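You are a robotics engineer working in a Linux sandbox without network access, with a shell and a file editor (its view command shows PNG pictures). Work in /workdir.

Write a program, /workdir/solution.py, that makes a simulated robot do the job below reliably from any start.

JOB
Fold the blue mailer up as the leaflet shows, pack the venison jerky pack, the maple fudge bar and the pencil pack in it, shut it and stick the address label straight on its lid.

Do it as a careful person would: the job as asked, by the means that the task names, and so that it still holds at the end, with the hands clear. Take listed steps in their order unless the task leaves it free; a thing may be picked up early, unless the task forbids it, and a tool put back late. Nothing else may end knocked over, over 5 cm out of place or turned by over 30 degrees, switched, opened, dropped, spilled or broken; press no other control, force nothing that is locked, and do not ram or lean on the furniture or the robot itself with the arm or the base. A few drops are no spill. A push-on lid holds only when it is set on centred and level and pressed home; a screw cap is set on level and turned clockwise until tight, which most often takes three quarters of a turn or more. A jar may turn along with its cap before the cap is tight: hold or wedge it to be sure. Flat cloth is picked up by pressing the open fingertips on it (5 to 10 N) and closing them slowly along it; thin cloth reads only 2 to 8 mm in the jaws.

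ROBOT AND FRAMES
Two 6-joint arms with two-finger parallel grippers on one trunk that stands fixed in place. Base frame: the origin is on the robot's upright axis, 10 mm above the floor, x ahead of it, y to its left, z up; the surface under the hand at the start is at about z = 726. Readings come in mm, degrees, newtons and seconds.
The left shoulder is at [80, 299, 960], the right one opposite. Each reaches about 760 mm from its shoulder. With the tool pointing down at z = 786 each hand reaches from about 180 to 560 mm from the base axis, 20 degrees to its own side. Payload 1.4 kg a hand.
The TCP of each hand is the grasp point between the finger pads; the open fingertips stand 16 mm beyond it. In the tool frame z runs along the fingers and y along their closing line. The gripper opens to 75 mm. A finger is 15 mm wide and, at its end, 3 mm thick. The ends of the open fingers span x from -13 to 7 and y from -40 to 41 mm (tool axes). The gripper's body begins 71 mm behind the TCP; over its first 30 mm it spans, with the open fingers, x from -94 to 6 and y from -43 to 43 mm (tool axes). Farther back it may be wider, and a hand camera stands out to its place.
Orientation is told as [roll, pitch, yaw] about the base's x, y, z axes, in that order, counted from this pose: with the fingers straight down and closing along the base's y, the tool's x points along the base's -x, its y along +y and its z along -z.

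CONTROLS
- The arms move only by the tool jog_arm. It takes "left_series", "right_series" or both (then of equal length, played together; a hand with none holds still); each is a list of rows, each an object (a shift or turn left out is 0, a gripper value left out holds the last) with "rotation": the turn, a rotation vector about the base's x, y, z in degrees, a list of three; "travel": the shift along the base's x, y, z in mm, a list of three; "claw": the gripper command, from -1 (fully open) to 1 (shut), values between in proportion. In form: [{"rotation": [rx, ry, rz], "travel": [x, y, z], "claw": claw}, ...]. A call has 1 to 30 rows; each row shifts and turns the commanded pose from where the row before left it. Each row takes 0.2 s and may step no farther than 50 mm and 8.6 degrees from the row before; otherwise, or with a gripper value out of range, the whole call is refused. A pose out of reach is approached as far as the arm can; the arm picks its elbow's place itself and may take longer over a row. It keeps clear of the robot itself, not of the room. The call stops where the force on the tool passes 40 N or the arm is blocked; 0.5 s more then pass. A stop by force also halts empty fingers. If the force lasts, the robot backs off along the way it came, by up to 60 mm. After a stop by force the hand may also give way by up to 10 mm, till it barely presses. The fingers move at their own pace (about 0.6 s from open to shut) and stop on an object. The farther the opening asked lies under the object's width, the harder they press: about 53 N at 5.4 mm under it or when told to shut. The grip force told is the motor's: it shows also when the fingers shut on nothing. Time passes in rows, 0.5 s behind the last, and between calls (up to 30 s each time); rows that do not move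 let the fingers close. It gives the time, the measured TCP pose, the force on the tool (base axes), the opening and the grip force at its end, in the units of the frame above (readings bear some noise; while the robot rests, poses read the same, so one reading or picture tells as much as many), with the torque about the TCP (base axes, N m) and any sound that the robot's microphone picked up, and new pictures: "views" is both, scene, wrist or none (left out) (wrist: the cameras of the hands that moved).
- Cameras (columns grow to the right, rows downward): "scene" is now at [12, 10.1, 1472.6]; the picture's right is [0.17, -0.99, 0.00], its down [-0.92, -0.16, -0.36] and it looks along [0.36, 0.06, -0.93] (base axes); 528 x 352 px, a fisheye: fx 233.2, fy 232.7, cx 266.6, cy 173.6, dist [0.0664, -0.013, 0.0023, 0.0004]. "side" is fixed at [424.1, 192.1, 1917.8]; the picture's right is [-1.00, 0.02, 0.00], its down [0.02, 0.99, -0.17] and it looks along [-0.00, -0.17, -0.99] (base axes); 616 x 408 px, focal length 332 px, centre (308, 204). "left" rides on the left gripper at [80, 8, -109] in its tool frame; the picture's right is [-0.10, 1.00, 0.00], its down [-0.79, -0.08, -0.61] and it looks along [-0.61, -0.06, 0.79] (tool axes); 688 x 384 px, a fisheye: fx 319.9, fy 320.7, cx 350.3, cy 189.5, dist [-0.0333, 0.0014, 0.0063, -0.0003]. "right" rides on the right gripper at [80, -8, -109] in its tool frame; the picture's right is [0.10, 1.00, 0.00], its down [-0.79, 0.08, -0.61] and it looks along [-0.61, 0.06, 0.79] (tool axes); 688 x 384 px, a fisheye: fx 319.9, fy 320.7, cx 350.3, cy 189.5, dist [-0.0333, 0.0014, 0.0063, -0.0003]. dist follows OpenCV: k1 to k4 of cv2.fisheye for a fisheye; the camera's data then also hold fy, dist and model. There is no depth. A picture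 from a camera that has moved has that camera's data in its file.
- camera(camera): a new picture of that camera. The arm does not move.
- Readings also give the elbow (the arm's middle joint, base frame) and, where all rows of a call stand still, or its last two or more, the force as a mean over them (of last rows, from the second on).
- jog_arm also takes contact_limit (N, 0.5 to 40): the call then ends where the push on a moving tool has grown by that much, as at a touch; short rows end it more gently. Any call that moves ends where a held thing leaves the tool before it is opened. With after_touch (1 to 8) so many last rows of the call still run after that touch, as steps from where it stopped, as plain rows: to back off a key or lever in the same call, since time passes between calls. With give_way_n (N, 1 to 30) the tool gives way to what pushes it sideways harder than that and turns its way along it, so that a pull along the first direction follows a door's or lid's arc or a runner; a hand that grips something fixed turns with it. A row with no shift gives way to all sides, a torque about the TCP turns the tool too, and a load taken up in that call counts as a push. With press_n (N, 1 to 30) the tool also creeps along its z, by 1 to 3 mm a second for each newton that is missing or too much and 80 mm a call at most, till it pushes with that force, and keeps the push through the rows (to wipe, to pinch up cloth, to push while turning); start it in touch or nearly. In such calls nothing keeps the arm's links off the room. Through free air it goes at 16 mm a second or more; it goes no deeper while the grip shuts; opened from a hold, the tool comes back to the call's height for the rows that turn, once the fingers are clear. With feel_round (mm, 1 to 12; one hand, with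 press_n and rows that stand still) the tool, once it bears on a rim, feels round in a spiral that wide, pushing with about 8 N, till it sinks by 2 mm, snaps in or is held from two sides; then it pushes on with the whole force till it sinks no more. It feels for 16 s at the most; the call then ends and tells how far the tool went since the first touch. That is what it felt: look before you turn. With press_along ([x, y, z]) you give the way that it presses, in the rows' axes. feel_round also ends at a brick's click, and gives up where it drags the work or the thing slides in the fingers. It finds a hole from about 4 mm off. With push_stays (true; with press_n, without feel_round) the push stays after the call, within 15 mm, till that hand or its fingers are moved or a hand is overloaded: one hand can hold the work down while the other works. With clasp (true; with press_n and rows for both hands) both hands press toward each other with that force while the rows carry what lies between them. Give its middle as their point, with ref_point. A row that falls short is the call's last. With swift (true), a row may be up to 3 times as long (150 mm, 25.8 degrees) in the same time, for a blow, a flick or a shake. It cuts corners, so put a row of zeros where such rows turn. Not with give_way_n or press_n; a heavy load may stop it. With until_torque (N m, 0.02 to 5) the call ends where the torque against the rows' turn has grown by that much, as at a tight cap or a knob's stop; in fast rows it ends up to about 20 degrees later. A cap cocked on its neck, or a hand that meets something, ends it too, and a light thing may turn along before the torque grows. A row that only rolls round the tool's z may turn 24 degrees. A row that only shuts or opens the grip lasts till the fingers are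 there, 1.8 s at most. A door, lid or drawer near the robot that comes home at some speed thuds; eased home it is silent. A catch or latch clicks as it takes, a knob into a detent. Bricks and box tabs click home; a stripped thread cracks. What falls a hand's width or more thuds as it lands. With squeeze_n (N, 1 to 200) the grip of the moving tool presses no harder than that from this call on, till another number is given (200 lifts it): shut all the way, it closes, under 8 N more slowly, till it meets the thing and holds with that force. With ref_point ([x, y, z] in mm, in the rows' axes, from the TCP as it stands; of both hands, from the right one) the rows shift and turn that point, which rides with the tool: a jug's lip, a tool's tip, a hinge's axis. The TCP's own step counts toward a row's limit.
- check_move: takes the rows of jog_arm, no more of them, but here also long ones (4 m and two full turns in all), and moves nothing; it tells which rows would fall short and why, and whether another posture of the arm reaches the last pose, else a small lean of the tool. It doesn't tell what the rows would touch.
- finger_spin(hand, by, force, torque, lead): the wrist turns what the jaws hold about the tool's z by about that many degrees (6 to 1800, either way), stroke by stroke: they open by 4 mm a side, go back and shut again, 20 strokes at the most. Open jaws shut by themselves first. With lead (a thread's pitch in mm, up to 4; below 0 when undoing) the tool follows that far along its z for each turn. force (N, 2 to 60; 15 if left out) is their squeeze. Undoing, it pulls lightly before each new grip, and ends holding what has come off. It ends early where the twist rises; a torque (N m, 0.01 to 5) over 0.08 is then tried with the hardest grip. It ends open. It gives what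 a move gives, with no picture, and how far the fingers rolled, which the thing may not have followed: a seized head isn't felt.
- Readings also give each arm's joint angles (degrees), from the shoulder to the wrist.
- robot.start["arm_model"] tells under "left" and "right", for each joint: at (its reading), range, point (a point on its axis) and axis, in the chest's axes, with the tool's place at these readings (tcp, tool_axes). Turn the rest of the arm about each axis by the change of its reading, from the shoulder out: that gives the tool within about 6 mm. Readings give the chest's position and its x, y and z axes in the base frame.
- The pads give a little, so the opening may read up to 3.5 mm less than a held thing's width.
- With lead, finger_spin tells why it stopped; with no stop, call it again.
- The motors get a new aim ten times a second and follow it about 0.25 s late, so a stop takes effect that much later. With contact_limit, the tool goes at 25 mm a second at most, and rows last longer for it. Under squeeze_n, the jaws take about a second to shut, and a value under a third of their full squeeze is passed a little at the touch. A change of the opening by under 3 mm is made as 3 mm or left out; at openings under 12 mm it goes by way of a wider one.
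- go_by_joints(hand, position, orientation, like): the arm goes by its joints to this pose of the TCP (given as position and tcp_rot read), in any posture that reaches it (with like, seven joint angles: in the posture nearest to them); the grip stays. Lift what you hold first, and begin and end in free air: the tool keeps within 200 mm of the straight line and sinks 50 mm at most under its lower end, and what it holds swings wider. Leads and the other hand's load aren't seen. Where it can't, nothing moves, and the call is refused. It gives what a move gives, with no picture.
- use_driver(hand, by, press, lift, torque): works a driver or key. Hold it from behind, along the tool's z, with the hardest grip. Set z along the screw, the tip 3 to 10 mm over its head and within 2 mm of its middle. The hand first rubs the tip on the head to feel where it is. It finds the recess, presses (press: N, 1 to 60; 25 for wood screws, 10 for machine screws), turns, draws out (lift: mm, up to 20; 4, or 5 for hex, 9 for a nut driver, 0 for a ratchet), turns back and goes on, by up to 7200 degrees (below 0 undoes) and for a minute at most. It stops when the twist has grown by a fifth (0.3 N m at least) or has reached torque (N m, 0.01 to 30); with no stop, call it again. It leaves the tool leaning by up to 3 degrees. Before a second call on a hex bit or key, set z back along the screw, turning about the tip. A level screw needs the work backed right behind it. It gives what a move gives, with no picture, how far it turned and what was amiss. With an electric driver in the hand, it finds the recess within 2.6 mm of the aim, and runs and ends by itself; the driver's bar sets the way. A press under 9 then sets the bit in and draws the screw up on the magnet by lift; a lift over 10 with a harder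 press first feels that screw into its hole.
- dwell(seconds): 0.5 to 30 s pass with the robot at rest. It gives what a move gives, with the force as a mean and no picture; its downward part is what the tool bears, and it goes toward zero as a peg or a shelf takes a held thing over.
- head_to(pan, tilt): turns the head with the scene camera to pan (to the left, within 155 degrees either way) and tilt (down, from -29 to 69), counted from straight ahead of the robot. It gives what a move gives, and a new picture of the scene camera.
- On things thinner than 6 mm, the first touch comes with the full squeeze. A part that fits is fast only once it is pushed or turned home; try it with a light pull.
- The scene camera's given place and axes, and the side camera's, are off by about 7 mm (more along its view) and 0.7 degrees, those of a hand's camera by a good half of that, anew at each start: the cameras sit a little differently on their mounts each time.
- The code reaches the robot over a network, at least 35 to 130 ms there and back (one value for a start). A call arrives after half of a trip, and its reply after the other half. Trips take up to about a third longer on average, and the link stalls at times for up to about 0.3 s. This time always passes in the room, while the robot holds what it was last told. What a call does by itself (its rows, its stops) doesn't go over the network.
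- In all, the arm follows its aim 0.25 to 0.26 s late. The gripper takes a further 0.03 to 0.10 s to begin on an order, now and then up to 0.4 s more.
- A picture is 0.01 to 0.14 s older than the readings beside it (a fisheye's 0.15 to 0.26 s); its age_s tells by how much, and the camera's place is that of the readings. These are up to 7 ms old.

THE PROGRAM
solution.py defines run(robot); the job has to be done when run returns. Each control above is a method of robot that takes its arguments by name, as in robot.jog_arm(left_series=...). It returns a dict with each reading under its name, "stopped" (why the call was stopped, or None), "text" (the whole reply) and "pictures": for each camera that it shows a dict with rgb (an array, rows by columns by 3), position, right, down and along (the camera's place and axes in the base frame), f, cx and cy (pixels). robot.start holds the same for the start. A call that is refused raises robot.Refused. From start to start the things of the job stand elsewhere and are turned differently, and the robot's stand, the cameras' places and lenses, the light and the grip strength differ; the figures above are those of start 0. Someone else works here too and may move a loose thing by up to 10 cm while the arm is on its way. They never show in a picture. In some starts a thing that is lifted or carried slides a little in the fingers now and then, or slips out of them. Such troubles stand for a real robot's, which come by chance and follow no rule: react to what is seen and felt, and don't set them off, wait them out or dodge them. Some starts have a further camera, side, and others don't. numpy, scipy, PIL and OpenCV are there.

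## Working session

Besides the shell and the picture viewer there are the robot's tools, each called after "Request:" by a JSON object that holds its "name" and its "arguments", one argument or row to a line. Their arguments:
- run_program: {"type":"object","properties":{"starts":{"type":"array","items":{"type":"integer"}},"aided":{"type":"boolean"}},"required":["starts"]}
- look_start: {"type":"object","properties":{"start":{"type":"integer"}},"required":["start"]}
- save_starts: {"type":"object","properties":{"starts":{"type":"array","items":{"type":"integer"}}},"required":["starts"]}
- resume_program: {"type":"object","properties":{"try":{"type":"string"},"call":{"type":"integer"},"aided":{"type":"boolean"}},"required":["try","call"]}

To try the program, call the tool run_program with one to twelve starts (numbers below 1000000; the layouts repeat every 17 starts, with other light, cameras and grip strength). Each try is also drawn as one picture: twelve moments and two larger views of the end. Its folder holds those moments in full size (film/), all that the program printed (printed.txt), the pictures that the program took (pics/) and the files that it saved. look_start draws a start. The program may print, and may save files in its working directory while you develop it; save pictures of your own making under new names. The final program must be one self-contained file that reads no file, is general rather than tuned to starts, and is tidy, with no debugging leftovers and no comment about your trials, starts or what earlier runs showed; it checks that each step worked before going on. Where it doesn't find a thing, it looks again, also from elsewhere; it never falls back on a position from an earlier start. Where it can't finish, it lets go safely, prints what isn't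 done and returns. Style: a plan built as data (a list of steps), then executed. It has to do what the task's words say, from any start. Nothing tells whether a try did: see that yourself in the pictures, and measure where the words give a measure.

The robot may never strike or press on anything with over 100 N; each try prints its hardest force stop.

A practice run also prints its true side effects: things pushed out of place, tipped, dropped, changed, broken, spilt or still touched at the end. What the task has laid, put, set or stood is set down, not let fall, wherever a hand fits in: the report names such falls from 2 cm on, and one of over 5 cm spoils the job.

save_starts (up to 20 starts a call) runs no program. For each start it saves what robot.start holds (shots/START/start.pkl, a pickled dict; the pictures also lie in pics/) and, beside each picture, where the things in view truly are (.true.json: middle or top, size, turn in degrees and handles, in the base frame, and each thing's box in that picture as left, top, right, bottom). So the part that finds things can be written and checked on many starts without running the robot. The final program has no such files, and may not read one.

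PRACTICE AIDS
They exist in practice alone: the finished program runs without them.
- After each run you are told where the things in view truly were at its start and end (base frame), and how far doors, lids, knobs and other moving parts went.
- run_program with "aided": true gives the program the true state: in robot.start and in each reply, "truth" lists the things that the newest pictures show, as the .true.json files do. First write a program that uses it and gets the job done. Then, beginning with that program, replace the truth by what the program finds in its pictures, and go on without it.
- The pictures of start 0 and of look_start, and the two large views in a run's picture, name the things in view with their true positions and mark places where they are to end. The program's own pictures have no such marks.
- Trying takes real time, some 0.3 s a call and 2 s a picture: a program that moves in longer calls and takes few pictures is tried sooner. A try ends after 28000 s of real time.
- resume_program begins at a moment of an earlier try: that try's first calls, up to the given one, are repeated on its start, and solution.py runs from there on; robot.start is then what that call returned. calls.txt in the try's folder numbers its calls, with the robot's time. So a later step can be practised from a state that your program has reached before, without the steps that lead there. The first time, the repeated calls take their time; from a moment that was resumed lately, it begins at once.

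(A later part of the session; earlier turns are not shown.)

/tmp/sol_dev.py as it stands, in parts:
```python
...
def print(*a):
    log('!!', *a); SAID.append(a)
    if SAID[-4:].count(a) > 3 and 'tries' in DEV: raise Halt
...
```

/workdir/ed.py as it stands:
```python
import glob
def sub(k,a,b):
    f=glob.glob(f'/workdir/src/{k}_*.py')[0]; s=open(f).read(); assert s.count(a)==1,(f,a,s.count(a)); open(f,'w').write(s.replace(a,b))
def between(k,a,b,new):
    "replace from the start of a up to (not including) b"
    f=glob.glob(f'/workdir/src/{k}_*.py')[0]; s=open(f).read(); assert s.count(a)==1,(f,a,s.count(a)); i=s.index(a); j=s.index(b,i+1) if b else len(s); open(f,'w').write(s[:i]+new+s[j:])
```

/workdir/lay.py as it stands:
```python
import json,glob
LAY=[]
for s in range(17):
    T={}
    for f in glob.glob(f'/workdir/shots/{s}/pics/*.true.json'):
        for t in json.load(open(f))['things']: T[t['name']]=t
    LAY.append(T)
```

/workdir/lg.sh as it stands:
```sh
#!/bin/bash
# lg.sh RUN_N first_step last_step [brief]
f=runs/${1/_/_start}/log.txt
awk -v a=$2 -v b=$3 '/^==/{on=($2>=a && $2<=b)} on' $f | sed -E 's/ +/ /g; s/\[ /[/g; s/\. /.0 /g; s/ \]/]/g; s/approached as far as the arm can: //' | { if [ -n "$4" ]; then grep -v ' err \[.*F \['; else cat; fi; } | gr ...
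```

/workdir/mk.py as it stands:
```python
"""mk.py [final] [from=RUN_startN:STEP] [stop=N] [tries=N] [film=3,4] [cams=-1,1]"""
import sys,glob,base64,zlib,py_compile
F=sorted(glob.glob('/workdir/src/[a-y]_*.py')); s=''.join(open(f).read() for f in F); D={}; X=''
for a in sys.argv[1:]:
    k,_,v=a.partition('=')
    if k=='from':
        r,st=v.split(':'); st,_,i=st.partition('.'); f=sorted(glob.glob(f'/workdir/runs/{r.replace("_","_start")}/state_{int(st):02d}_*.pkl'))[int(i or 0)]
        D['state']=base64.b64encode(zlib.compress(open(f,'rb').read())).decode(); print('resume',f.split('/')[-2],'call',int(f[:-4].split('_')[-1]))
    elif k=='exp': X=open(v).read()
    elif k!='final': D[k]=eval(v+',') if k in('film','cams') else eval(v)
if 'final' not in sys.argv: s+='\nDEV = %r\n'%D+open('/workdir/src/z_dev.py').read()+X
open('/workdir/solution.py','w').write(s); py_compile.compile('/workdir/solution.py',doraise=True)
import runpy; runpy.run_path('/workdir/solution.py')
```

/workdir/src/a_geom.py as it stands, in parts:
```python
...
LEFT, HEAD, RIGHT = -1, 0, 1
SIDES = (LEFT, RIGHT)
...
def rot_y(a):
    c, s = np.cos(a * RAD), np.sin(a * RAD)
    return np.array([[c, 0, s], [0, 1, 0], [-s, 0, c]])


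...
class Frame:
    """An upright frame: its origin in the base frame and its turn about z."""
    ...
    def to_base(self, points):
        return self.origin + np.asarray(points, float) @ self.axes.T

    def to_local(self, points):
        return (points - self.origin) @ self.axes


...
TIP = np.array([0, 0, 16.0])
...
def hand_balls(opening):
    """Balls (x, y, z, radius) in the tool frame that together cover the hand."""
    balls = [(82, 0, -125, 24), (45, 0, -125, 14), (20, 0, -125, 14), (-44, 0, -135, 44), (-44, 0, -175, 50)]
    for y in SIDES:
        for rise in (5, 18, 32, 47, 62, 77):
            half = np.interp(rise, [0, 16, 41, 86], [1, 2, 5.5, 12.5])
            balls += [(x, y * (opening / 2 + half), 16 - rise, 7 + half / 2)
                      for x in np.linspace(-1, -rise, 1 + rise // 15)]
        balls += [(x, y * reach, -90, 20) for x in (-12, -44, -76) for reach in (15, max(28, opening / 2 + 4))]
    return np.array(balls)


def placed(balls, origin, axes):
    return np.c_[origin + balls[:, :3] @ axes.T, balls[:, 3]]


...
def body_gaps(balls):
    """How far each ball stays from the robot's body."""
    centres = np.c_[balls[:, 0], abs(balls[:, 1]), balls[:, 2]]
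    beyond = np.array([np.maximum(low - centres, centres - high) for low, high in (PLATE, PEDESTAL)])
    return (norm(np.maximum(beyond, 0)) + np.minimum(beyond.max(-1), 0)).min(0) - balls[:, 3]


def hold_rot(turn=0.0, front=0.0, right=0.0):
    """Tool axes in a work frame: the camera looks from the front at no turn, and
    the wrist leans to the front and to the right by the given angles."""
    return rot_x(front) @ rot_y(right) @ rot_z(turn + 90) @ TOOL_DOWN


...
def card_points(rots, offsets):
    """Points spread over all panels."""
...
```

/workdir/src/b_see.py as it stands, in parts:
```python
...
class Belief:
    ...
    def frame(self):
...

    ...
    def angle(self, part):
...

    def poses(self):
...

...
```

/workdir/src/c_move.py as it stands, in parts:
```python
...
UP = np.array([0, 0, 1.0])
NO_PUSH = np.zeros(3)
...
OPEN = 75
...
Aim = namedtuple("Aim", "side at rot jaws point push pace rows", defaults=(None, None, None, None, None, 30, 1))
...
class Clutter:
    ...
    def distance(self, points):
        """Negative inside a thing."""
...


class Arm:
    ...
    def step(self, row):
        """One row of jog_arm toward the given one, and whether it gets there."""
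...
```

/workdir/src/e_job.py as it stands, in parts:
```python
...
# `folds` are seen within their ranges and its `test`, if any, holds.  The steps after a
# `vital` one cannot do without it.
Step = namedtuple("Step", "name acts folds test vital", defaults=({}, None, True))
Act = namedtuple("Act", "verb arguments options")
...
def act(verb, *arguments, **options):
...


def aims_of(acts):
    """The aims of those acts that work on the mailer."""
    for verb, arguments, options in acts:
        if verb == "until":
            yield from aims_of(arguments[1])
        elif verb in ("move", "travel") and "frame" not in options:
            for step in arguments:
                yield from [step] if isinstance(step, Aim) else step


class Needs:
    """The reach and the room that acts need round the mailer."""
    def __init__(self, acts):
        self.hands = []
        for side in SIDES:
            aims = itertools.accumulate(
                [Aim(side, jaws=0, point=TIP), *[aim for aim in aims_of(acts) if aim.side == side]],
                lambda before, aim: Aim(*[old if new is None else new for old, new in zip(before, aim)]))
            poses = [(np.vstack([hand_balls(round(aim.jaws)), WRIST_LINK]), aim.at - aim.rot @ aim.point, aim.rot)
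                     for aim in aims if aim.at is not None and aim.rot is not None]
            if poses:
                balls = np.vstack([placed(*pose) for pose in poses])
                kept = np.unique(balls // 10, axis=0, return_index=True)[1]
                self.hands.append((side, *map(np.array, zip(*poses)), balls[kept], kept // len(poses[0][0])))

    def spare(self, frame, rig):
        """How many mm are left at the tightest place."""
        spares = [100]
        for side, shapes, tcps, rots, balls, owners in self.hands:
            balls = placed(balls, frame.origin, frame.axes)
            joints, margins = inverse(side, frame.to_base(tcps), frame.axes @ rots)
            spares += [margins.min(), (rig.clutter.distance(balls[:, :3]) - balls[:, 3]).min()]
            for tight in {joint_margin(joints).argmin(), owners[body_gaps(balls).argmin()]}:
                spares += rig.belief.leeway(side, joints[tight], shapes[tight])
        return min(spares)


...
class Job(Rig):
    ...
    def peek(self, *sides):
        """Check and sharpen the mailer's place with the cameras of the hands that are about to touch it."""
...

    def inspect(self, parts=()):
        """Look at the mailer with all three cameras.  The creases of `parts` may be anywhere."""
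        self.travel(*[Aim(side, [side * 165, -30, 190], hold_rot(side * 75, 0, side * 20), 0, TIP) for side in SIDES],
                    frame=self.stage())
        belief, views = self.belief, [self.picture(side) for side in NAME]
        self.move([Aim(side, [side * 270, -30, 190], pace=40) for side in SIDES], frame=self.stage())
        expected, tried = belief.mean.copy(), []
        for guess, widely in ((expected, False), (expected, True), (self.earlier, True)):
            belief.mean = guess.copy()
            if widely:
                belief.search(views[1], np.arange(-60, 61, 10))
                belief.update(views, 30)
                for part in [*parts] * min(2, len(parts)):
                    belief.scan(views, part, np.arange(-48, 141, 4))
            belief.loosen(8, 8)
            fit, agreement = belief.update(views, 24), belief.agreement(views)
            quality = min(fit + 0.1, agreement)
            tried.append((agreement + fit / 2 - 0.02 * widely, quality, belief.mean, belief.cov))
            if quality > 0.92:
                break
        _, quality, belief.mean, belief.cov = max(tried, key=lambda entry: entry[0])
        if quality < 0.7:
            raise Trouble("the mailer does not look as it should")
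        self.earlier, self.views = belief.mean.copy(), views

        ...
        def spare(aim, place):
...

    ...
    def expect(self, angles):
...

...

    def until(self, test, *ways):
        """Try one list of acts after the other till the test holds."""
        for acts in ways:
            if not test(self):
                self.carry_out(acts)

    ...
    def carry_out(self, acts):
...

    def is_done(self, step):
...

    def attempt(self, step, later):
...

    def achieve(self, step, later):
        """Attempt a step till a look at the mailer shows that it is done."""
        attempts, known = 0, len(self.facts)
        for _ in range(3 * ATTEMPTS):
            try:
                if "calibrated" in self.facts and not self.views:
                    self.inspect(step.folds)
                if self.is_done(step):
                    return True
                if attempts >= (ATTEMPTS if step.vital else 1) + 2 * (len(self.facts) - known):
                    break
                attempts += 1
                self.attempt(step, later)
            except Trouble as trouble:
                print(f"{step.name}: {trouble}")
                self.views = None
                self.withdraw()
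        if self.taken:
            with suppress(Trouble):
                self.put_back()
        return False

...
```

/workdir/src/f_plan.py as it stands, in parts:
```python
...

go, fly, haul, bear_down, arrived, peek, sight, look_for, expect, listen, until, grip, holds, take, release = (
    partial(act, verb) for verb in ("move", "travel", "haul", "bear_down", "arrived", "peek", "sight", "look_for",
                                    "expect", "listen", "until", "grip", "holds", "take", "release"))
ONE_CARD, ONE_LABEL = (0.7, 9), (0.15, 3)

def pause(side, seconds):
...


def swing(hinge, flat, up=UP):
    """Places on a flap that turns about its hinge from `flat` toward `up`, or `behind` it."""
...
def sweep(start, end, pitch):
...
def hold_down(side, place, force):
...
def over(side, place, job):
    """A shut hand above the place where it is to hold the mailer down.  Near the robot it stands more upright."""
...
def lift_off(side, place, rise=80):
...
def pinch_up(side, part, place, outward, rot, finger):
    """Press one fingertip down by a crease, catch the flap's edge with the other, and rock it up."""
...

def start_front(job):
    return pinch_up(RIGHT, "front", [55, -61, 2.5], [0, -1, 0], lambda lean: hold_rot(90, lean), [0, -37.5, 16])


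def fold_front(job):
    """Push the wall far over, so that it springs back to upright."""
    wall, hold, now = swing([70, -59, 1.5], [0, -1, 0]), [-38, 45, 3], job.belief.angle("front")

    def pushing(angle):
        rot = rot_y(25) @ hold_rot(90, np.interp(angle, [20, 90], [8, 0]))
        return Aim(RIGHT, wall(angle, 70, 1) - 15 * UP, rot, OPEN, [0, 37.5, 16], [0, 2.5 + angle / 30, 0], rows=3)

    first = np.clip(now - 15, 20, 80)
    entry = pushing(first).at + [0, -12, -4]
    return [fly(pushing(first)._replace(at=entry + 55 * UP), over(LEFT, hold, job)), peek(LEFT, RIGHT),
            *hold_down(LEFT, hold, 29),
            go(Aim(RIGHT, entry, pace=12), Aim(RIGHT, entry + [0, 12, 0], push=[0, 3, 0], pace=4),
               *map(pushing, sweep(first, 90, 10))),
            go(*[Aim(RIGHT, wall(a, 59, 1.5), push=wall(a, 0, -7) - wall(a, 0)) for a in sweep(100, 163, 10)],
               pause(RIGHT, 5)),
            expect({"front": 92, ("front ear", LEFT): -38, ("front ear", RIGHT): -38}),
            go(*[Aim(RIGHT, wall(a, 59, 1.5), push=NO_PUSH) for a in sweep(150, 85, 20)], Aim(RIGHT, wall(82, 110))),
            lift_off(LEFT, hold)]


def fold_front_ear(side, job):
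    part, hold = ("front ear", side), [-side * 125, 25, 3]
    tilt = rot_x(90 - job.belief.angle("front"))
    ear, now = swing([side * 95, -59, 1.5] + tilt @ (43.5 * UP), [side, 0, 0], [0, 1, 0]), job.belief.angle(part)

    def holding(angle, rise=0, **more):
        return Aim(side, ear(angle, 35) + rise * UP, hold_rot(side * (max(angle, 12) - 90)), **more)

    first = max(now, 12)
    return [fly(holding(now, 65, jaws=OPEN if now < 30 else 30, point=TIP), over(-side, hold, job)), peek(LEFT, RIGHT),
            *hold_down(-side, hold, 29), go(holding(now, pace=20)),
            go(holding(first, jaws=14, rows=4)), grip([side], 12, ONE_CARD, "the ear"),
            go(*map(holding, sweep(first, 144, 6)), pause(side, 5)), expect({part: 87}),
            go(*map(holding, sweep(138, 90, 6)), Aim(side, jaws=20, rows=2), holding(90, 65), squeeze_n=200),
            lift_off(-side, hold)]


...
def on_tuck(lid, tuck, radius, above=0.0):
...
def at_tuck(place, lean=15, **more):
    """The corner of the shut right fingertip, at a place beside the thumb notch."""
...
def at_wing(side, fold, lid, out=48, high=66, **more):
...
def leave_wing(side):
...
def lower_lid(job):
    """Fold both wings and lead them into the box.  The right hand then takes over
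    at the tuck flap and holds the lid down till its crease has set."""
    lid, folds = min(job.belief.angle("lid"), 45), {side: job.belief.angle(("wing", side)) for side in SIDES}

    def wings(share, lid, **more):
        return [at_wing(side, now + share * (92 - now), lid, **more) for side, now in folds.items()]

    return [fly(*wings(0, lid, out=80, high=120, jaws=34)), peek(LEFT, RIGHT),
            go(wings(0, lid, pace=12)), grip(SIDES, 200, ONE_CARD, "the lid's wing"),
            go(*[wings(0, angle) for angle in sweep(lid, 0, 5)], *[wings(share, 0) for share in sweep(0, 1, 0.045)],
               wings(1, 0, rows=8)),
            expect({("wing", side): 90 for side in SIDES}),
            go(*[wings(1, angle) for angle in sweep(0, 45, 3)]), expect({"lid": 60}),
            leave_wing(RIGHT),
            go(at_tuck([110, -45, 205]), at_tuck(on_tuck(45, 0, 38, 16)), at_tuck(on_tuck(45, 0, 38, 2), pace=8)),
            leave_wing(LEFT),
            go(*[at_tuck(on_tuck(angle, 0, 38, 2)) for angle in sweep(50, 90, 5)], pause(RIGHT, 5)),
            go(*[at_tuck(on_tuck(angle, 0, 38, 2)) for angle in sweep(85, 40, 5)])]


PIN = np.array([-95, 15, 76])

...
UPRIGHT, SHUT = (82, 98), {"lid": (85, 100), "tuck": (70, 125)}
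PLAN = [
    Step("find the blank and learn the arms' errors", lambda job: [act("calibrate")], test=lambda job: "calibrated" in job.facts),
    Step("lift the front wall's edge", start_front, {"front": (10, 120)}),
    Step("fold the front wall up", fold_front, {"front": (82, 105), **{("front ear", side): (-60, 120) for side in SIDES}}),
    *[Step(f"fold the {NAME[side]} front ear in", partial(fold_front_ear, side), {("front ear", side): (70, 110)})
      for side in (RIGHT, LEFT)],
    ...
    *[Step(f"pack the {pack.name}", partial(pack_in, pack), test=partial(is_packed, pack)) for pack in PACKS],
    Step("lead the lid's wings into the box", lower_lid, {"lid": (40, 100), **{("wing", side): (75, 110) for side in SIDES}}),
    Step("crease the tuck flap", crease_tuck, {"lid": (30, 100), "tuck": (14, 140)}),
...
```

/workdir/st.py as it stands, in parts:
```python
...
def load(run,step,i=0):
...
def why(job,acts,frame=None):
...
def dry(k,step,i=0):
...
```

```bash
cd /workdir && sed -n '/^def run(robot)/,$p' runs/079_start3/solution.py | tail -32; for r in 39 40 50 34 35 37 38; do echo -n "$r: "; ./lg.sh 080_$r 2 2 | grep -E "fw=1[2-6]" -A1 | head -2 | tr '\n' '|' | cut -c1-150;  ./lg.sh 080_$r 2 2 | grep -E " l \[-3" | sed -n 3p | cut -c1-90; done
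```

```text
def run(robot):
    out=[]; rng=np.random.default_rng(int(robot.start['left_position'][2]*10))
    def gbj(s,P,R): robot.go_by_joints(hand=NAME[s],position=list(map(float,P)),orientation=Rotation.from_matrix(R@TOOL_DOWN).as_euler('xyz',degrees=True).tolist())
    R0=rot_z(-90)@hold_rot(0,10)
    for s in SIDES: gbj(s,[300,-s*560,960],R0)
    for s in SIDES:
        P0=np.array([430,-s*230,950.]); gbj(s,P0,R0); key=NAME[s]+'_series'
        for jaws in (0,40,75):
            robot.jog_arm(**{key:[{'claw':1-jaws/37.5},{},{}]}); n=0
            while n<60:
                turn,front,right=rng.uniform([-110,-15,-10],[110,45,38]); y=-s*(rng.uniform(-50,300) if n%3 else rng.uniform(330,540)); z=rng.uniform(728,850); R=rot_z(-90)@hold_rot(turn,front,s*right)
                if min(inverse(s,np.array([x,y,z])-R@TIP,R)[1] for x in (240,300,400))<10: continue
                lo,hi=150,400; why=''; n+=1
                for i in range(7):
                    x=(lo+hi)/2; P=np.array([400,y,z])-R@TIP
                    t=robot.check_move(**{key:[{'travel':(P-P0).tolist(),'rotation':to_rotvec(R@R0.T).tolist()},{'travel':[x-400,0,0]}]})['text']
                    if 'short by' in t: lo=x; why=t
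                    else: hi=x
                out.append((s,jaws,(lo+hi)/2,y,z,R,why))
            pickle.dump(out,open('out.pkl','wb'))
        gbj(s,[300,-s*560,960],R0)
39:  102 blue[354, 8, 743] y-79 t0 rfe=-9 fw=140 lfe=-9| 103 t175 r [70.2 -21.6 25.4] err [0.2 -18.6 5.2] F [0.5 -6.3 12.9] g 75.0|
 99 t160 l [-39.6 42.9 0.4] err [-1.6 -2.1 -2.6] F [-3.1 -0.0 25.9] g 0.0
40:  180 blue[329, -106, 732] y-60 t0 rfe=-11 fw=140 lfe=-11| 181 t300 r [67.0 -27.5 27.0] err [-3.0 -24.5 6.9] F [1.5 -6.9 12.8] g 74.9|
 177 t285 l [-35.6 44.5 2.1] err [2.4 -0.5 -0.9] F [-5.5 0.5 27.2] g 0.0
50:  132 blue[347, -60, 742] y-63 t0 rfe=-14 fw=142 lfe=-14| 133 t221 r [68.4 -23.2 26.1] err [-1.6 -20.2 5.9] F [1.7 -3.5 13.0] g 75.0|
 129 t205 l [-38.3 42.7 2.1] err [-0.3 -2.3 -0.9] F [-2.3 1.6 25.9] g 0.0
34:  117 blue[358, 46, 741] y-89 t0 rfe=-17 fw=143 lfe=-17| 118 t215 r [66.9 -20.2 26.5] err [-3.1 -17.2 6.3] F [1.3 -5.0 12.8] g 74.9|
 114 t200 l [-38.9 44.2 1.7] err [-0.9 -0.8 -1.3] F [-3.9 -1.0 27.0] g 0.0
35:  117 blue[369, -95, 740] y-99 t0 rfe=-47 fw=152 lfe=-47| 118 t222 r [66.9 -9.0 25.3] err [-3.1 -6.0 5.1] F [2.3 -1.5 12.0] g 75.1|
 114 t207 l [-36.3 41.4 2.9] err [1.7 -3.6 -0.1] F [-1.2 -0.5 27.4] g 0.0
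37:  86 rfe=-22 fw=145 lfe=-22| 87 t151 r [66.1 -20.8 25.9] err [-3.9 -17.8 5.7] F [0.9 -4.8 13.8] g 75.0|
 83 t135 l [-37.5 40.8 0.3] err [0.5 -4.2 -2.7] F [-1.4 0.8 27.4] g 0.0
38:  101 blue[368, 11, 742] y-89 t0 rfe=-16 fw=142 lfe=-16| 102 t183 r [67.6 -22.8 26.0] err [-2.4 -19.8 5.8] F [1.3 -7.1 12.8] g 74.9|
 98 t167 l [-37.6 42.3 1.3] err [0.4 -2.7 -1.7] F [-2.3 -0.9 27.6] g 0.0
```

```bash
cd /workdir && cat > v_.py <<'E'
from st import *
out=pickle.load(open('runs/079_start3/out.pkl','rb'))
rows=[]
for s,jaws,x,y,z,R,w in out:
    if "body" not in w: continue
    tcp=np.array([x,y,z])-R@TIP; H=hand_balls(jaws); g=body_gaps(placed(H,tcp,R)); i=g.argmin()
    d=R.T@[-1,0,0]  # direction to the plate in tool frame
    rows.append((jaws,round(np.degrees(np.arctan2(abs(d[1]),d[0]))),round(np.degrees(np.arcsin(-d[2]))),round(g[i]),np.int32(H[i,:3]).tolist(),round(z),round(y)))
for j in (0,40,75):
    print(j)
    for lo,hi in ((0,40),(40,70),(70,100),(100,180)):
        print('  ',lo,hi,sorted(r[3] for r in rows if r[0]==j and lo<=r[1]<hi))
for r in sorted(rows):
    if r[0]==75 and r[1]>70: print(r)
E
python3 v_.py; ./lg.sh 080_50 1 1 | cut -c1-150 | sed -n 12,32p
```

```text
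0
   0 40 [-33, -26, -25, -16, -16, -11, -9, -8, -7, -7, -6, -6, -6, -5, -5, -5, -5, -5, -5, -4, -4, -2, -1, 0, 0, 0, 0, 0, 1, 1, 1, 1, 1, 1, 1, 1, 1, 1, 1, 1, 2, 2, 2, 2, 3, 10]
   40 70 [-30, -20, -14, -12, -12, -9, -9, -5, -2, -2, -2, -2, -1, 0, 0, 0, 0, 0, 0, 1, 1, 1, 1, 2, 2, 2, 5]
   70 100 [-21, -18, -18, -12, -12, -11, -9, -7, -7, -7, -6, -6, -6, -3, -3, -1, -1, 0, 0, 1, 1, 1, 2, 2, 2, 3, 6]
   100 180 [-2, -2, 0, 3, 4]
40
   0 40 [-22, -17, -15, -10, -9, -8, -7, -7, -7, -6, -6, -5, -5, -4, -4, -4, -4, -4, -3, -3, -2, -1, -1, 0, 0, 0, 0, 0, 1, 1, 1, 2, 2, 2, 2, 2, 2, 2, 3, 3, 3]
   40 70 [-15, -14, -13, -11, -11, -10, -10, -8, -8, -5, -2, -1, 0, 0, 0, 1, 1, 1, 1, 2, 2, 2, 2, 2, 3, 3, 4, 4, 4, 5, 5, 5]
   70 100 [-20, -20, -15, -14, -13, -13, -6, -6, -4, -4, -3, -2, -1, -1, -1, 0, 2, 2, 3, 3, 5, 6, 6, 6, 6, 8]
   100 180 [-15, -3, 2, 8, 10, 11]
75
   0 40 [-26, -21, -19, -13, -12, -9, -5, -4, -4, -4, -4, -4, -3, -3, -3, -3, -2, -2, -1, -1, -1, 0, 1, 1, 1, 1, 1, 1, 1, 2, 2, 2, 3, 3, 3, 3, 3, 3, 4, 4, 5]
   40 70 [-14, -13, -10, -7, -7, -5, 0, 0, 1, 1, 1, 1, 1, 2, 2, 2, 2, 2, 3, 3, 3, 4, 4, 4, 4, 4, 5, 5, 6]
   70 100 [-15, -15, -15, -12, -10, -10, -9, -8, -8, -4, -3, -2, -2, -2, -2, -1, 0, 0, 0, 1, 1, 3, 3, 3, 4, 4, 5, 5, 5, 6, 6, 6, 8]
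   100 180 [-11, -3, -2, 0, 3, 9]
(75, 71, 6, 5, [-1, -48, -61], 742, 20)
(75, 71, 29, -8, [-44, 0, -175], 730, 344)
(75, 71, 44, -15, [82, 0, -125], 765, 127)
(75, 72, -10, 4, [-1, 46, -46], 796, -128)
(75, 73, 32, -15, [82, 0, -125], 809, -8)
(75, 74, -14, 3, [-1, -43, -31], 751, -198)
(75, 75, 2, 0, [-1, 38, 11], 849, 45)
(75, 76, -11, 4, [-1, 48, -61], 754, -196)
(75, 76, -5, 3, [-1, -43, -31], 762, -401)
(75, 77, 12, 1, [-12, 41, -90], 769, 359)
(75, 77, 38, -12, [82, 0, -125], 779, 73)
(75, 78, 13, 0, [-12, 41, -90], 766, 8)
(75, 80, -7, 6, [-1, -48, -61], 759, -22)
(75, 82, 19, 1, [-16, -48, -61], 818, 185)
(75, 82, 33, -15, [-44, 0, -175], 745, -282)
(75, 85, -4, -2, [-1, -39, -2], 831, 224)
(75, 85, 44, -2, [-12, 41, -90], 830, -38)
(75, 86, 19, 3, [-1, 48, -61], 809, 295)
(75, 86, 33, -8, [82, 0, -125], 808, -444)
(75, 86, 40, -9, [-12, -41, -90], 816, 0)
(75, 87, -1, 5, [-1, 48, -61], 783, -132)
(75, 89, -11, 8, [-1, -48, -61], 768, 49)
(75, 89, -5, 5, [-46, -48, -61], 819, -165)
(75, 89, 32, -10, [-12, 41, -90], 771, -239)
(75, 91, 12, -2, [-76, 41, -90], 739, -155)
(75, 91, 22, -1, [-1, 43, -31], 840, -22)
(75, 92, 16, -3, [-76, 41, -90], 779, -56)
(75, 93, 10, -2, [-18, -39, -2], 848, 264)
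(75, 94, -2, 6, [-77, 48, -61], 816, 263)
(75, 95, 38, 6, [-77, 48, -61], 842, -222)
(75, 96, 19, -4, [-76, 41, -90], 739, -88)
(75, 96, 33, -10, [-76, -41, -90], 775, 95)
(75, 98, 13, 0, [-31, -43, -31], 823, 44)
(75, 100, -1, 0, [-47, -43, -31], 822, 116)
(75, 101, 39, -11, [-76, 41, -90], 811, 9)
(75, 102, -9, 9, [-77, -48, -61], 732, -45)
(75, 107, 3, -3, [-62, 46, -46], 823, 226)
(75, 113, 19, 3, [-61, -48, -61], 811, 73)
(75, 114, 26, -2, [-31, -46, -46], 830, -423)
 spare 4 lying 28
 81 peek [332.6 -63.8 739.3 -66.5] err [-1.4 1.2 -1.7 0.5] fit 0.86
 82 ["right hand out of reach, row 1 (row 1: the arm would meet the robot's body; short by 15.0 mm and 0.0 degrees)"]
 83 ["right hand out of reach, row 1 (row 1: the arm would meet the robot's body; short by 32.0 mm and 0.0 degrees)"]
 83 t132 r [55.3 -60.5 43.4] err [0.3 0.5 40.9] F [-1.9 1.7 -0.3] g 75.0
!! lift the front wall's edge: a pose was out of reach
 84 t134 l [-259.1 96.2 190.8] err [-0.1 -2.5 0.8] F [0.4 0.6 -0.3] g 0.0
 85 ["right hand out of reach, row 1 (row 1: the arm would meet the robot's body; short by 46.0 mm and 2.0 degrees)"]
 85 t134 r [56.5 -101.0 39.3] err [1.6 -2.5 38.9] F [-1.0 0.4 -0.5] g 75.0
 86 ["right hand out of reach, row 1 (row 1: the arm would meet the robot's body; short by 29.0 mm and 0.0 degrees)"]
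 86 t135 r [155.9 262.6 778.7] err [0.0 -0.0 -70.] F [-0.6 2.4 -0.9] g 75.0
 87 t136 r [155.9 262.2 848.0] err [0.0 -0.4 -0.7] F [0.1 0.1 -2.1] g 75.0
!! settle right 89 [-0.4 -0.7 -1.4]
 94 inspect 0.97 [332.6 -65.9 739.3 -66.6] err [-1.4 -0.9 -1.7 0.4] fit 0.97
== 1 lift the front wall's edge call 94 t143
 drag to [349.8 -56.3 739.3] -61
 98 peek [333.2 -65.9 739.3 -66.5] err [-0.8 -0.9 -1.7 0.5] fit 0.85
 99 t155 l [-150.7 -1.4 7.1] err [-0.7 -1.4 -0.9] F [-0.1 -0.4 1.2] g 0.0
 99 t155 r [149.0 -1.4 7.6] err [-1.0 -1.4 -0.4] F [-0.8 -0.1 1.4] g 0.0
 100 blue[348, -58, 742] y-64 t0
 100 t159 l [-151.6 6.8 2.3] err [-0.4 1.6 -5.7] F [1.8 2.1 7.9] g 0.0
```

```bash
cd /workdir && cat > /tmp/e1.py <<'E'
from ed import *
between('f','def start_front(job):','def fold_front_ear(','''def by_either_hand(acts, job):
    return [act("either", *[acts(side, job) for side in (RIGHT, LEFT)])]


def start_front(side, job):
    return pinch_up(side, "front", [side * 75, -61, 2.5], [0, -1, 0],
                    lambda lean: hold_rot(side * 90, lean), [0, -side * 37.5, 16])


def fold_front(side, job):
    """Push the wall far over, so that it springs back to upright."""
    wall, hold, now = swing([side * 70, -59, 1.5], [0, -1, 0]), [-side * 38, 45, 3], job.belief.angle("front")

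    def pushing(angle):
        rot = rot_y(side * 25) @ hold_rot(side * 90, np.interp(angle, [20, 90], [4, 0]))
        return Aim(side, wall(angle, 70, 1) - 15 * UP, rot, OPEN, [0, side * 37.5, 16], [0, 2.5 + angle / 30, 0], rows=3)

    first = np.clip(now - 15, 20, 80)
    entry = pushing(first).at + [0, -12, -4]
    return [fly(pushing(first)._replace(at=entry + 55 * UP), over(-side, hold, job)), peek(LEFT, RIGHT),
            *hold_down(-side, hold, 29),
            go(Aim(side, entry, pace=12), Aim(side, entry + [0, 12, 0], push=[0, 3, 0], pace=4),
               *map(pushing, sweep(first, 90, 10))),
            go(*[Aim(side, wall(a, 59, 1.5), push=wall(a, 1.5, -7) - wall(a, 0)) for a in sweep(100, 163, 10)],
               pause(side, 5)),
            expect({"front": 92, ("front ear", LEFT): -25, ("front ear", RIGHT): -25}),
            go(*[Aim(side, wall(a, 59, 1.5), push=NO_PUSH) for a in sweep(150, 85, 20)], Aim(side, wall(82, 110))),
            lift_off(-side, hold)]


''')
sub('f','''start_front, {"front": (10, 120)}),
    Step("fold the front wall up", fold_front, {"front": (82, 105), **{("front ear", side): (-60, 120) for side in SIDES}}),''','''partial(by_either_hand, start_front), {"front": (10, 120)}),
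    Step("fold the front wall up", partial(by_either_hand, fold_front),
         {"front": (82, 105), **{("front ear", side): (-60, 120) for side in SIDES}}),''')
sub('e','''        self.hands = []
        for side in SIDES:
            aims =''','''        self.choices = [[*map(Needs, ways)] for verb, ways, _ in acts if verb == "either"]
        self.hands = []
        for side in SIDES:
            aims =''')
sub('e','''        spares = [100]
''','''        spares = [100, *[max(way.spare(frame, rig) for way in ways) for ways in self.choices]]
''')
sub('e','''    def until(self, test, *ways):''','''    def either(self, *ways):
        """Carry out the first list of acts that has ample room, or else the one that has most."""
        self.carry_out(max(ways, key=lambda acts: min(20, Needs(acts).spare(self.belief.frame, self))))

    def until(self, test, *ways):''')
sub('a','''        balls += [(x, y * reach, -90, 20) for x in (-12, -44, -76) for reach in (15, max(28, opening / 2 + 4))]
''','''        balls += [(x, y * reach, -90, 20) for x in (-12, -44, -76) for reach in (15, max(28, opening / 2 + 4))]
        balls += [(x, y * (opening / 2 + 17), -63, 14) for x in (-1, -39, -77)]
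''')
E
PYTHONPATH=. python3 /tmp/e1.py; python3 mk.py; python3 v_.py | head -15 | sed -E 's/\[.*((, -?[0-9]+){6})\]/\1/'; cat all.sh; bash all.sh | grep -v "Not done" | uniq | sed -E 's/ calls.*cpu//; s/ <(9|11) 1[0-9]>//g'
```

```text
0
   0 40 , 2, 2, 2, 2, 3, 10
   40 70 , 1, 1, 2, 2, 2, 5
   70 100 , 0, 0, 1, 2, 2, 6
   100 180 [-2, -2, 0, 3, 4]
40
   0 40 , 2, 2, 2, 3, 3, 3
   40 70 , 1, 2, 2, 4, 4, 5
   70 100 , -1, 0, 1, 1, 1, 2
   100 180 [-15, -3, 1, 3, 3, 4]
75
   0 40 , 3, 3, 3, 3, 3, 3
   40 70 , 2, 2, 2, 2, 2, 3
   70 100 , -1, 0, 0, 1, 3, 4
   100 180 [-11, -3, -2, -2, 0, 2]
export OMP_NUM_THREADS=1 OPENBLAS_NUM_THREADS=1
python3 mk.py && (python3 fake.py 0 1 2 3 4 5 6 7 8 > /tmp/a.txt & python3 fake.py 9 10 11 12 13 14 15 16 > /tmp/b.txt; wait; cat /tmp/a.txt /tmp/b.txt | cut -c1-330)
0 31  3:(371,52,-84) 9:(390,2,-84H) 16:(423,22,-85)
1 29  3:(348,-96,-99) 11:(412,-48,-100) 21:(414,-47,-71)
2 39  1:(373,-115,-99) 7:(357,-58,-79) 9:(380,-121,-87H) 11:(411,-73,-100) 21:(411,-73,-70)
3 25  3:(377,27,-87) 16:(421,21,-86)
4 15  13:(0,0,PULL)
5 25  4:(353,14,-90) 16:(419,24,-87)
6 39  1:(346,-81,-90) 4:(317,-101,-102) 9:(354,-126,-93H) 16:(421,20,-86) 21:(420,19,-74)
7 30  7:(350,-67,-92) 9:(382,-70,-123H) 11:(414,-42,-101) 21:(414,-42,-66)
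8 40  1:(382,-102,-108) 7:(334,-81,-91) 9:(353,-129,-96H) 11:(399,-71,-98) 16:(418,-6,-90)
9 27  4:(396,-26,-92) 15:(0,0,PULL) 16:(418,-8,-89)
10 32  1:(400,-26,-93) 9:(395,-46,-83H) 16:(418,-8,-90)
11 18  16:(418,-5,-90)
12 55  1:(321,-125,-51) 2:(316,-116,-124) <2 16> <2 18> 3:(296,-145,-85) 4:(291,-127,-103) 9:(357,-156,-91H) 11:(411,-80,-101) 21:(412,-79,-65)
13 36  1:(371,-103,-100) 7:(338,-73,-86) 9:(358,-106,-90H) 16:(417,-9,-90)
14 29  4:(372,-49,-96) 9:(363,-67,-89H) 16:(422,20,-86)
15 14  15:(0,0,PULL)
16 37  1:(346,-41,-65) 4:(346,-5,-93) 11:(409,-19,-100) 21:(410,-19,-71)
```

```bash
cd /workdir && cat > v_.py <<'E'
from st import *
job=dry(12,1)
print(job.belief.frame.origin,job.belief.frame.yaw)
N=[Needs(s.acts(job)) for s in PLAN[1:9]]
card=job.belief.frame.to_local(card_points(*job.belief.poses()))
for p in ((321,-125,-51),(316,-116,-124),(330,-40,-120),(335,-60,-112),(325,-80,-120)):
    F=Frame([*p[:2],job.belief.table],p[2])
    print(p,[round(n.spare(F,job)) for n in N],[round(w.spare(F,job)) for w in N[0].choices[0]],[round(job.clutter.distance(between(job.belief.frame,F,s).to_base(card)).min()) for s in (0,.3,.5,.7,1)])
for w in PLAN[1].acts(job)[0].arguments: why(job,w,F)
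E
python3 v_.py
```

```text
[ 262. -180.  726.] -84.0
(321, -125, -51) [22, -15, -21, -121, 90, 63, -33, 17] [22, -24] [2, 14, 26, 10, 8]
(316, -116, -124) [-27, 26, -85, -17, 25, -37, 15, 24] [-30, -27] [2, 18, 30, 34, 26]
(330, -40, -120) [11, 32, -94, 6, 45, 6, 65, 64] [-19, 11] [2, 29, 20, 6, -15]
(335, -60, -112) [8, 23, -50, 30, 63, 14, 47, 63] [-15, 8] [2, 25, 12, -4, -29]
(325, -80, -120) [-3, 27, -80, 1, 40, -14, 40, 49] [-24, -3] [2, 30, 25, 16, -8]
 frame [325. -80. 726.] -120
   1 margin 90 [ 57  29 129  20  93  -2] clutter 205 [157  -8 139  24] body -21 [  74 -157  121   14] leeway [ 90.7 -24.2]
 frame [325. -80. 726.] -120
   -1 margin -2 [ 50  70  53  89  78 -72] clutter 123 [-157  -91  144   24] body 15 [   2 -157  121   14] leeway [-2.9 11.8]
```

```bash
cd /workdir && cat > /tmp/e1.py <<'E'
from ed import *
between('f','def by_either_hand(','    """Push the wall far over','''def start_front(job):
    return [either(*[pinch_up(side, "front", [side * u, -61, 2.5], [0, -1, 0], partial(hold_rot, side * 90), [0, -side * 37.5, 16])
                     for u in (75, -75) for side in (RIGHT, LEFT)])]


def push_front(side, job):
''')
sub('f','''def fold_front_ear(''','''def fold_front(job):
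    return [either(push_front(RIGHT, job), push_front(LEFT, job))]


def fold_front_ear(''')
sub('f','''partial(by_either_hand, start_front), {"front": (10, 120)}),
    Step("fold the front wall up", partial(by_either_hand, fold_front),
         {"front": (82, 105), **{("front ear", side): (-60, 120) for side in SIDES}}),''','''start_front, {"front": (10, 120)}),
    Step("fold the front wall up", fold_front, {"front": (82, 105), **{("front ear", side): (-60, 120) for side in SIDES}}),''')
between('f','go, fly, haul,','ONE_CARD, ONE_LABEL','''go, fly, haul, bear_down, grip, take, release = verbs("move travel haul bear_down grip take release")
peek, sight, look_for, listen, arrived, holds = verbs("peek sight look_for listen arrived holds")
calibrate, expect, either, until = verbs("calibrate expect either until")
''')
sub('f','[act("calibrate")]','[calibrate()]')
sub('e','''def aims_of(acts):''','''def verbs(names):
    """For each of these methods of Job, a function that writes a call to it down as an act."""
    return [partial(act, name) for name in names.split()]


def aims_of(acts):''')
# going back
sub('e','''# `vital` one cannot do without it.
Step = namedtuple("Step", "name acts folds test vital", defaults=({}, None, True))''','''# `vital` one cannot do without it.  Earlier steps that it `rests_on` are done again if they come undone.
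Step = namedtuple("Step", "name acts folds test vital rests_on", defaults=({}, None, True, ()))''')
sub('e','''                    self.inspect(step.folds)
''','''                    self.inspect({part: None for some in [step, *step.rests_on] for part in some.folds})
''')
sub('e','''                self.attempt(step, later)
''','''                self.attempt(next((earlier for earlier in step.rests_on if not self.is_done(earlier)), step), later)
''')
between('f','''    Step("lead the lid's wings''',''']


def run(''','''    WINGS_IN,
    Step("crease the tuck flap", crease_tuck, {"lid": (30, 100), "tuck": (14, 140)}, rests_on=[WINGS_IN]),
    Step("bend the tuck flap farther", curl_tuck, {"lid": (30, 100), "tuck": (33, 140)}, vital=False),
    FLAP_IN,
    Step("press the lid shut", press_lid, SHUT, rests_on=[WINGS_IN, FLAP_IN]),
    Step("stick the address label on the lid", stick_label, test=is_labelled),
    Step("leave the lid shut", press_lid, SHUT, rests_on=[WINGS_IN, FLAP_IN]),
''')
sub('f','''PLAN = [
''','''WINGS_IN = Step("lead the lid's wings into the box", lower_lid, {"lid": (32, 100), **{("wing", side): (75, 110) for side in SIDES}})
FLAP_IN = Step("tuck the flap in", tuck_in, {"lid": (72, 100), "tuck": (75, 125)}, rests_on=[WINGS_IN])
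PLAN = [
''')
sub('f','''        return [at_wing(side, now + share * (92 - now), lid, **more) for side, now in folds.items()]

''','''        return [at_wing(side, now + share * (92 - now), lid, **more) for side, now in folds.items()]

    def pressing(lid, above=2, **more):
        return at_tuck(on_tuck(lid, 0, 38 if job.belief.angle("tuck") < 12 else -10, above), **more)

''')
between('f','''            go(at_tuck([110, -45, 205])''','PIN = np','''            go(at_tuck([110, -45, 205]), pressing(45, 16), pressing(45, pace=8)),
            leave_wing(LEFT),
            go(*map(pressing, sweep(50, 90, 5)), pause(RIGHT, 5)), go(*map(pressing, sweep(85, 40, 5)))]


''')
E
PYTHONPATH=. python3 /tmp/e1.py; python3 mk.py; python3 fake.py 12 6 16 5| grep -v "Not done"; for r in 34 35 37 38 39 40 50; do ./lg.sh 080_$r 16 19 | grep -E "inspect" | head -4 | sed -E 's/.*err \[[^]]*\]//; s/ (lwt|liw|riw|rwt) [0-9\/]*//g' | tr '\n' '|'; echo; done
```

```text
12 calls 364 pics 142 sim 956 cpu 45  1:(314,-125,-120) <1 7> <1 16> 3:(297,-147,-85) 4:(294,-126,-104) 9:(356,-156,-92H) 11:(412,-81,-101) 21:(414,-81,-65)
6 calls 372 pics 147 sim 975 cpu 49  1:(322,-93,-111) <1 -0> <1 5> <1 17> <1 3> 3:(327,-91,-90) 4:(318,-96,-104) 9:(356,-136,-94H) 11:(405,-86,-99) 16:(421,19,-86) 21:(422,19,-74)
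16 calls 353 pics 135 sim 940 cpu 38  1:(346,-41,-65) 4:(346,-5,-93) <9 16> <9 17> 11:(409,-19,-100) 21:(410,-19,-71)
5 calls 338 pics 122 sim 899 cpu 23  4:(353,14,-90) <9 18> <11 15> <11 17> 16:(419,24,-87)
 fit 0.97| fit 0.94| fit 0.97| fit 0.95|
 fit 0.94| fit 0.94| fit 0.97| rlw 85/88 fit 0.94|
 fit 0.96| fit 0.94| fit 0.97| fit 0.92|
 fit 0.95| fit 0.92| fit 0.95| fit 0.96|
 fit 0.94| rfe 82/90 fit 0.90| rfe 81/90 fit 0.93| rfe 81/90 fit 0.89|
 fit 0.91| rfe 84/90 rbe 84/90 fit 0.84| rfe 83/90 rbe 83/90 fit 0.90| rfe 85/90 rbe 84/90 rlw 85/88 fit 0.88|
 fit 0.96| fit 0.94| fit 0.95| rlw 84/89 fit 0.90|
```

```bash
cd /workdir && cat > /tmp/e1.py <<'E'
from ed import *
sub('f','''{("wing", side): (75, 110) for''','''{("wing", side): (72, 150) for''')
sub('e','[side * 270, -30, 190]','[side * 320, -30, 190]')
E
PYTHONPATH=. python3 /tmp/e1.py; sed -i 's/2\[67\]\[0-9\]/(2[67]|3[12])[0-9]/' lg.sh; grep -n "def scan" -A22 src/b_see.py;  bash all.sh | grep -v "Not done" | uniq | sed -E 's/ calls.*cpu//; s/ <(9|11) 1[0-9]>//g' | sed -E 's/:\([^)]*\)//g' | tr '\n' '|'; python3 mk.py tries=4
```

```text
277:    def scan(self, views, part, angles):
278-        """Set a crease to the angle that the pictures bear out best."""
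279-        expected, scores = self.angle(part), []
280-        for angle in angles:
281-            self.mean[self.slot(part)] = angle
282-            found = np.concatenate([view.match_edges(*self.poses(), 3)[3] for view in views])
283-            edges = np.nansum(1.3 - (found / 4) ** 2) - 0.3 * len(found)
284-            scores.append(edges + 1000 * self.agreement(views) - 0.05 * abs(angle - expected))
285-        self.expect(part, angles[np.argmax(scores)], 4)
286-
287-    def panel_twists(self, rots, offsets):
288-        twists = np.zeros((len(PARTS), 6, self.SIZE - self.POSE))
289-        twists[0, :, :4] = np.hstack([shifts(np.eye(3)), turns([0, 0, 1.0], offsets[0])])
290-        for k, panel in enumerate(PANELS.values()):
291-            if panel.parent:
292-                twists[k] = twists[PARTS.index(panel.parent)]
293-                twists[k, :, 3 + k] = turns(rots[k] @ panel.axis, offsets[k] + rots[k] @ panel.pivot)[:, 0]
294-        return twists
295-
296-    def update(self, views, reach=16.0):
297-        """Fit the state to the card's edges in the views; returns the share of edges that fit."""
298-        prior = np.r_[self.mean, np.zeros(6 * len(views))]
299-        firmness = np.diag(np.r_[np.zeros(self.SIZE), np.tile(self.WOBBLE ** -2, len(views))])
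0 30  3 9 16|1 30  3 11 21|2 45  1 7 9 11 21|3 26  3 16|4 15  13|5 26  4 16|6 56  1 3 4 9 11 16 21|7 34  7 9 11 21|8 48  1 7 9 11 16|9 28  4 15 16|10 34  1 9 16|11 19  16|12 48  1 3 4 9 11 21|13 39  1 7 9 16|14 31  4 9 16|15 16  15|16 42  1 4 11 21|
```

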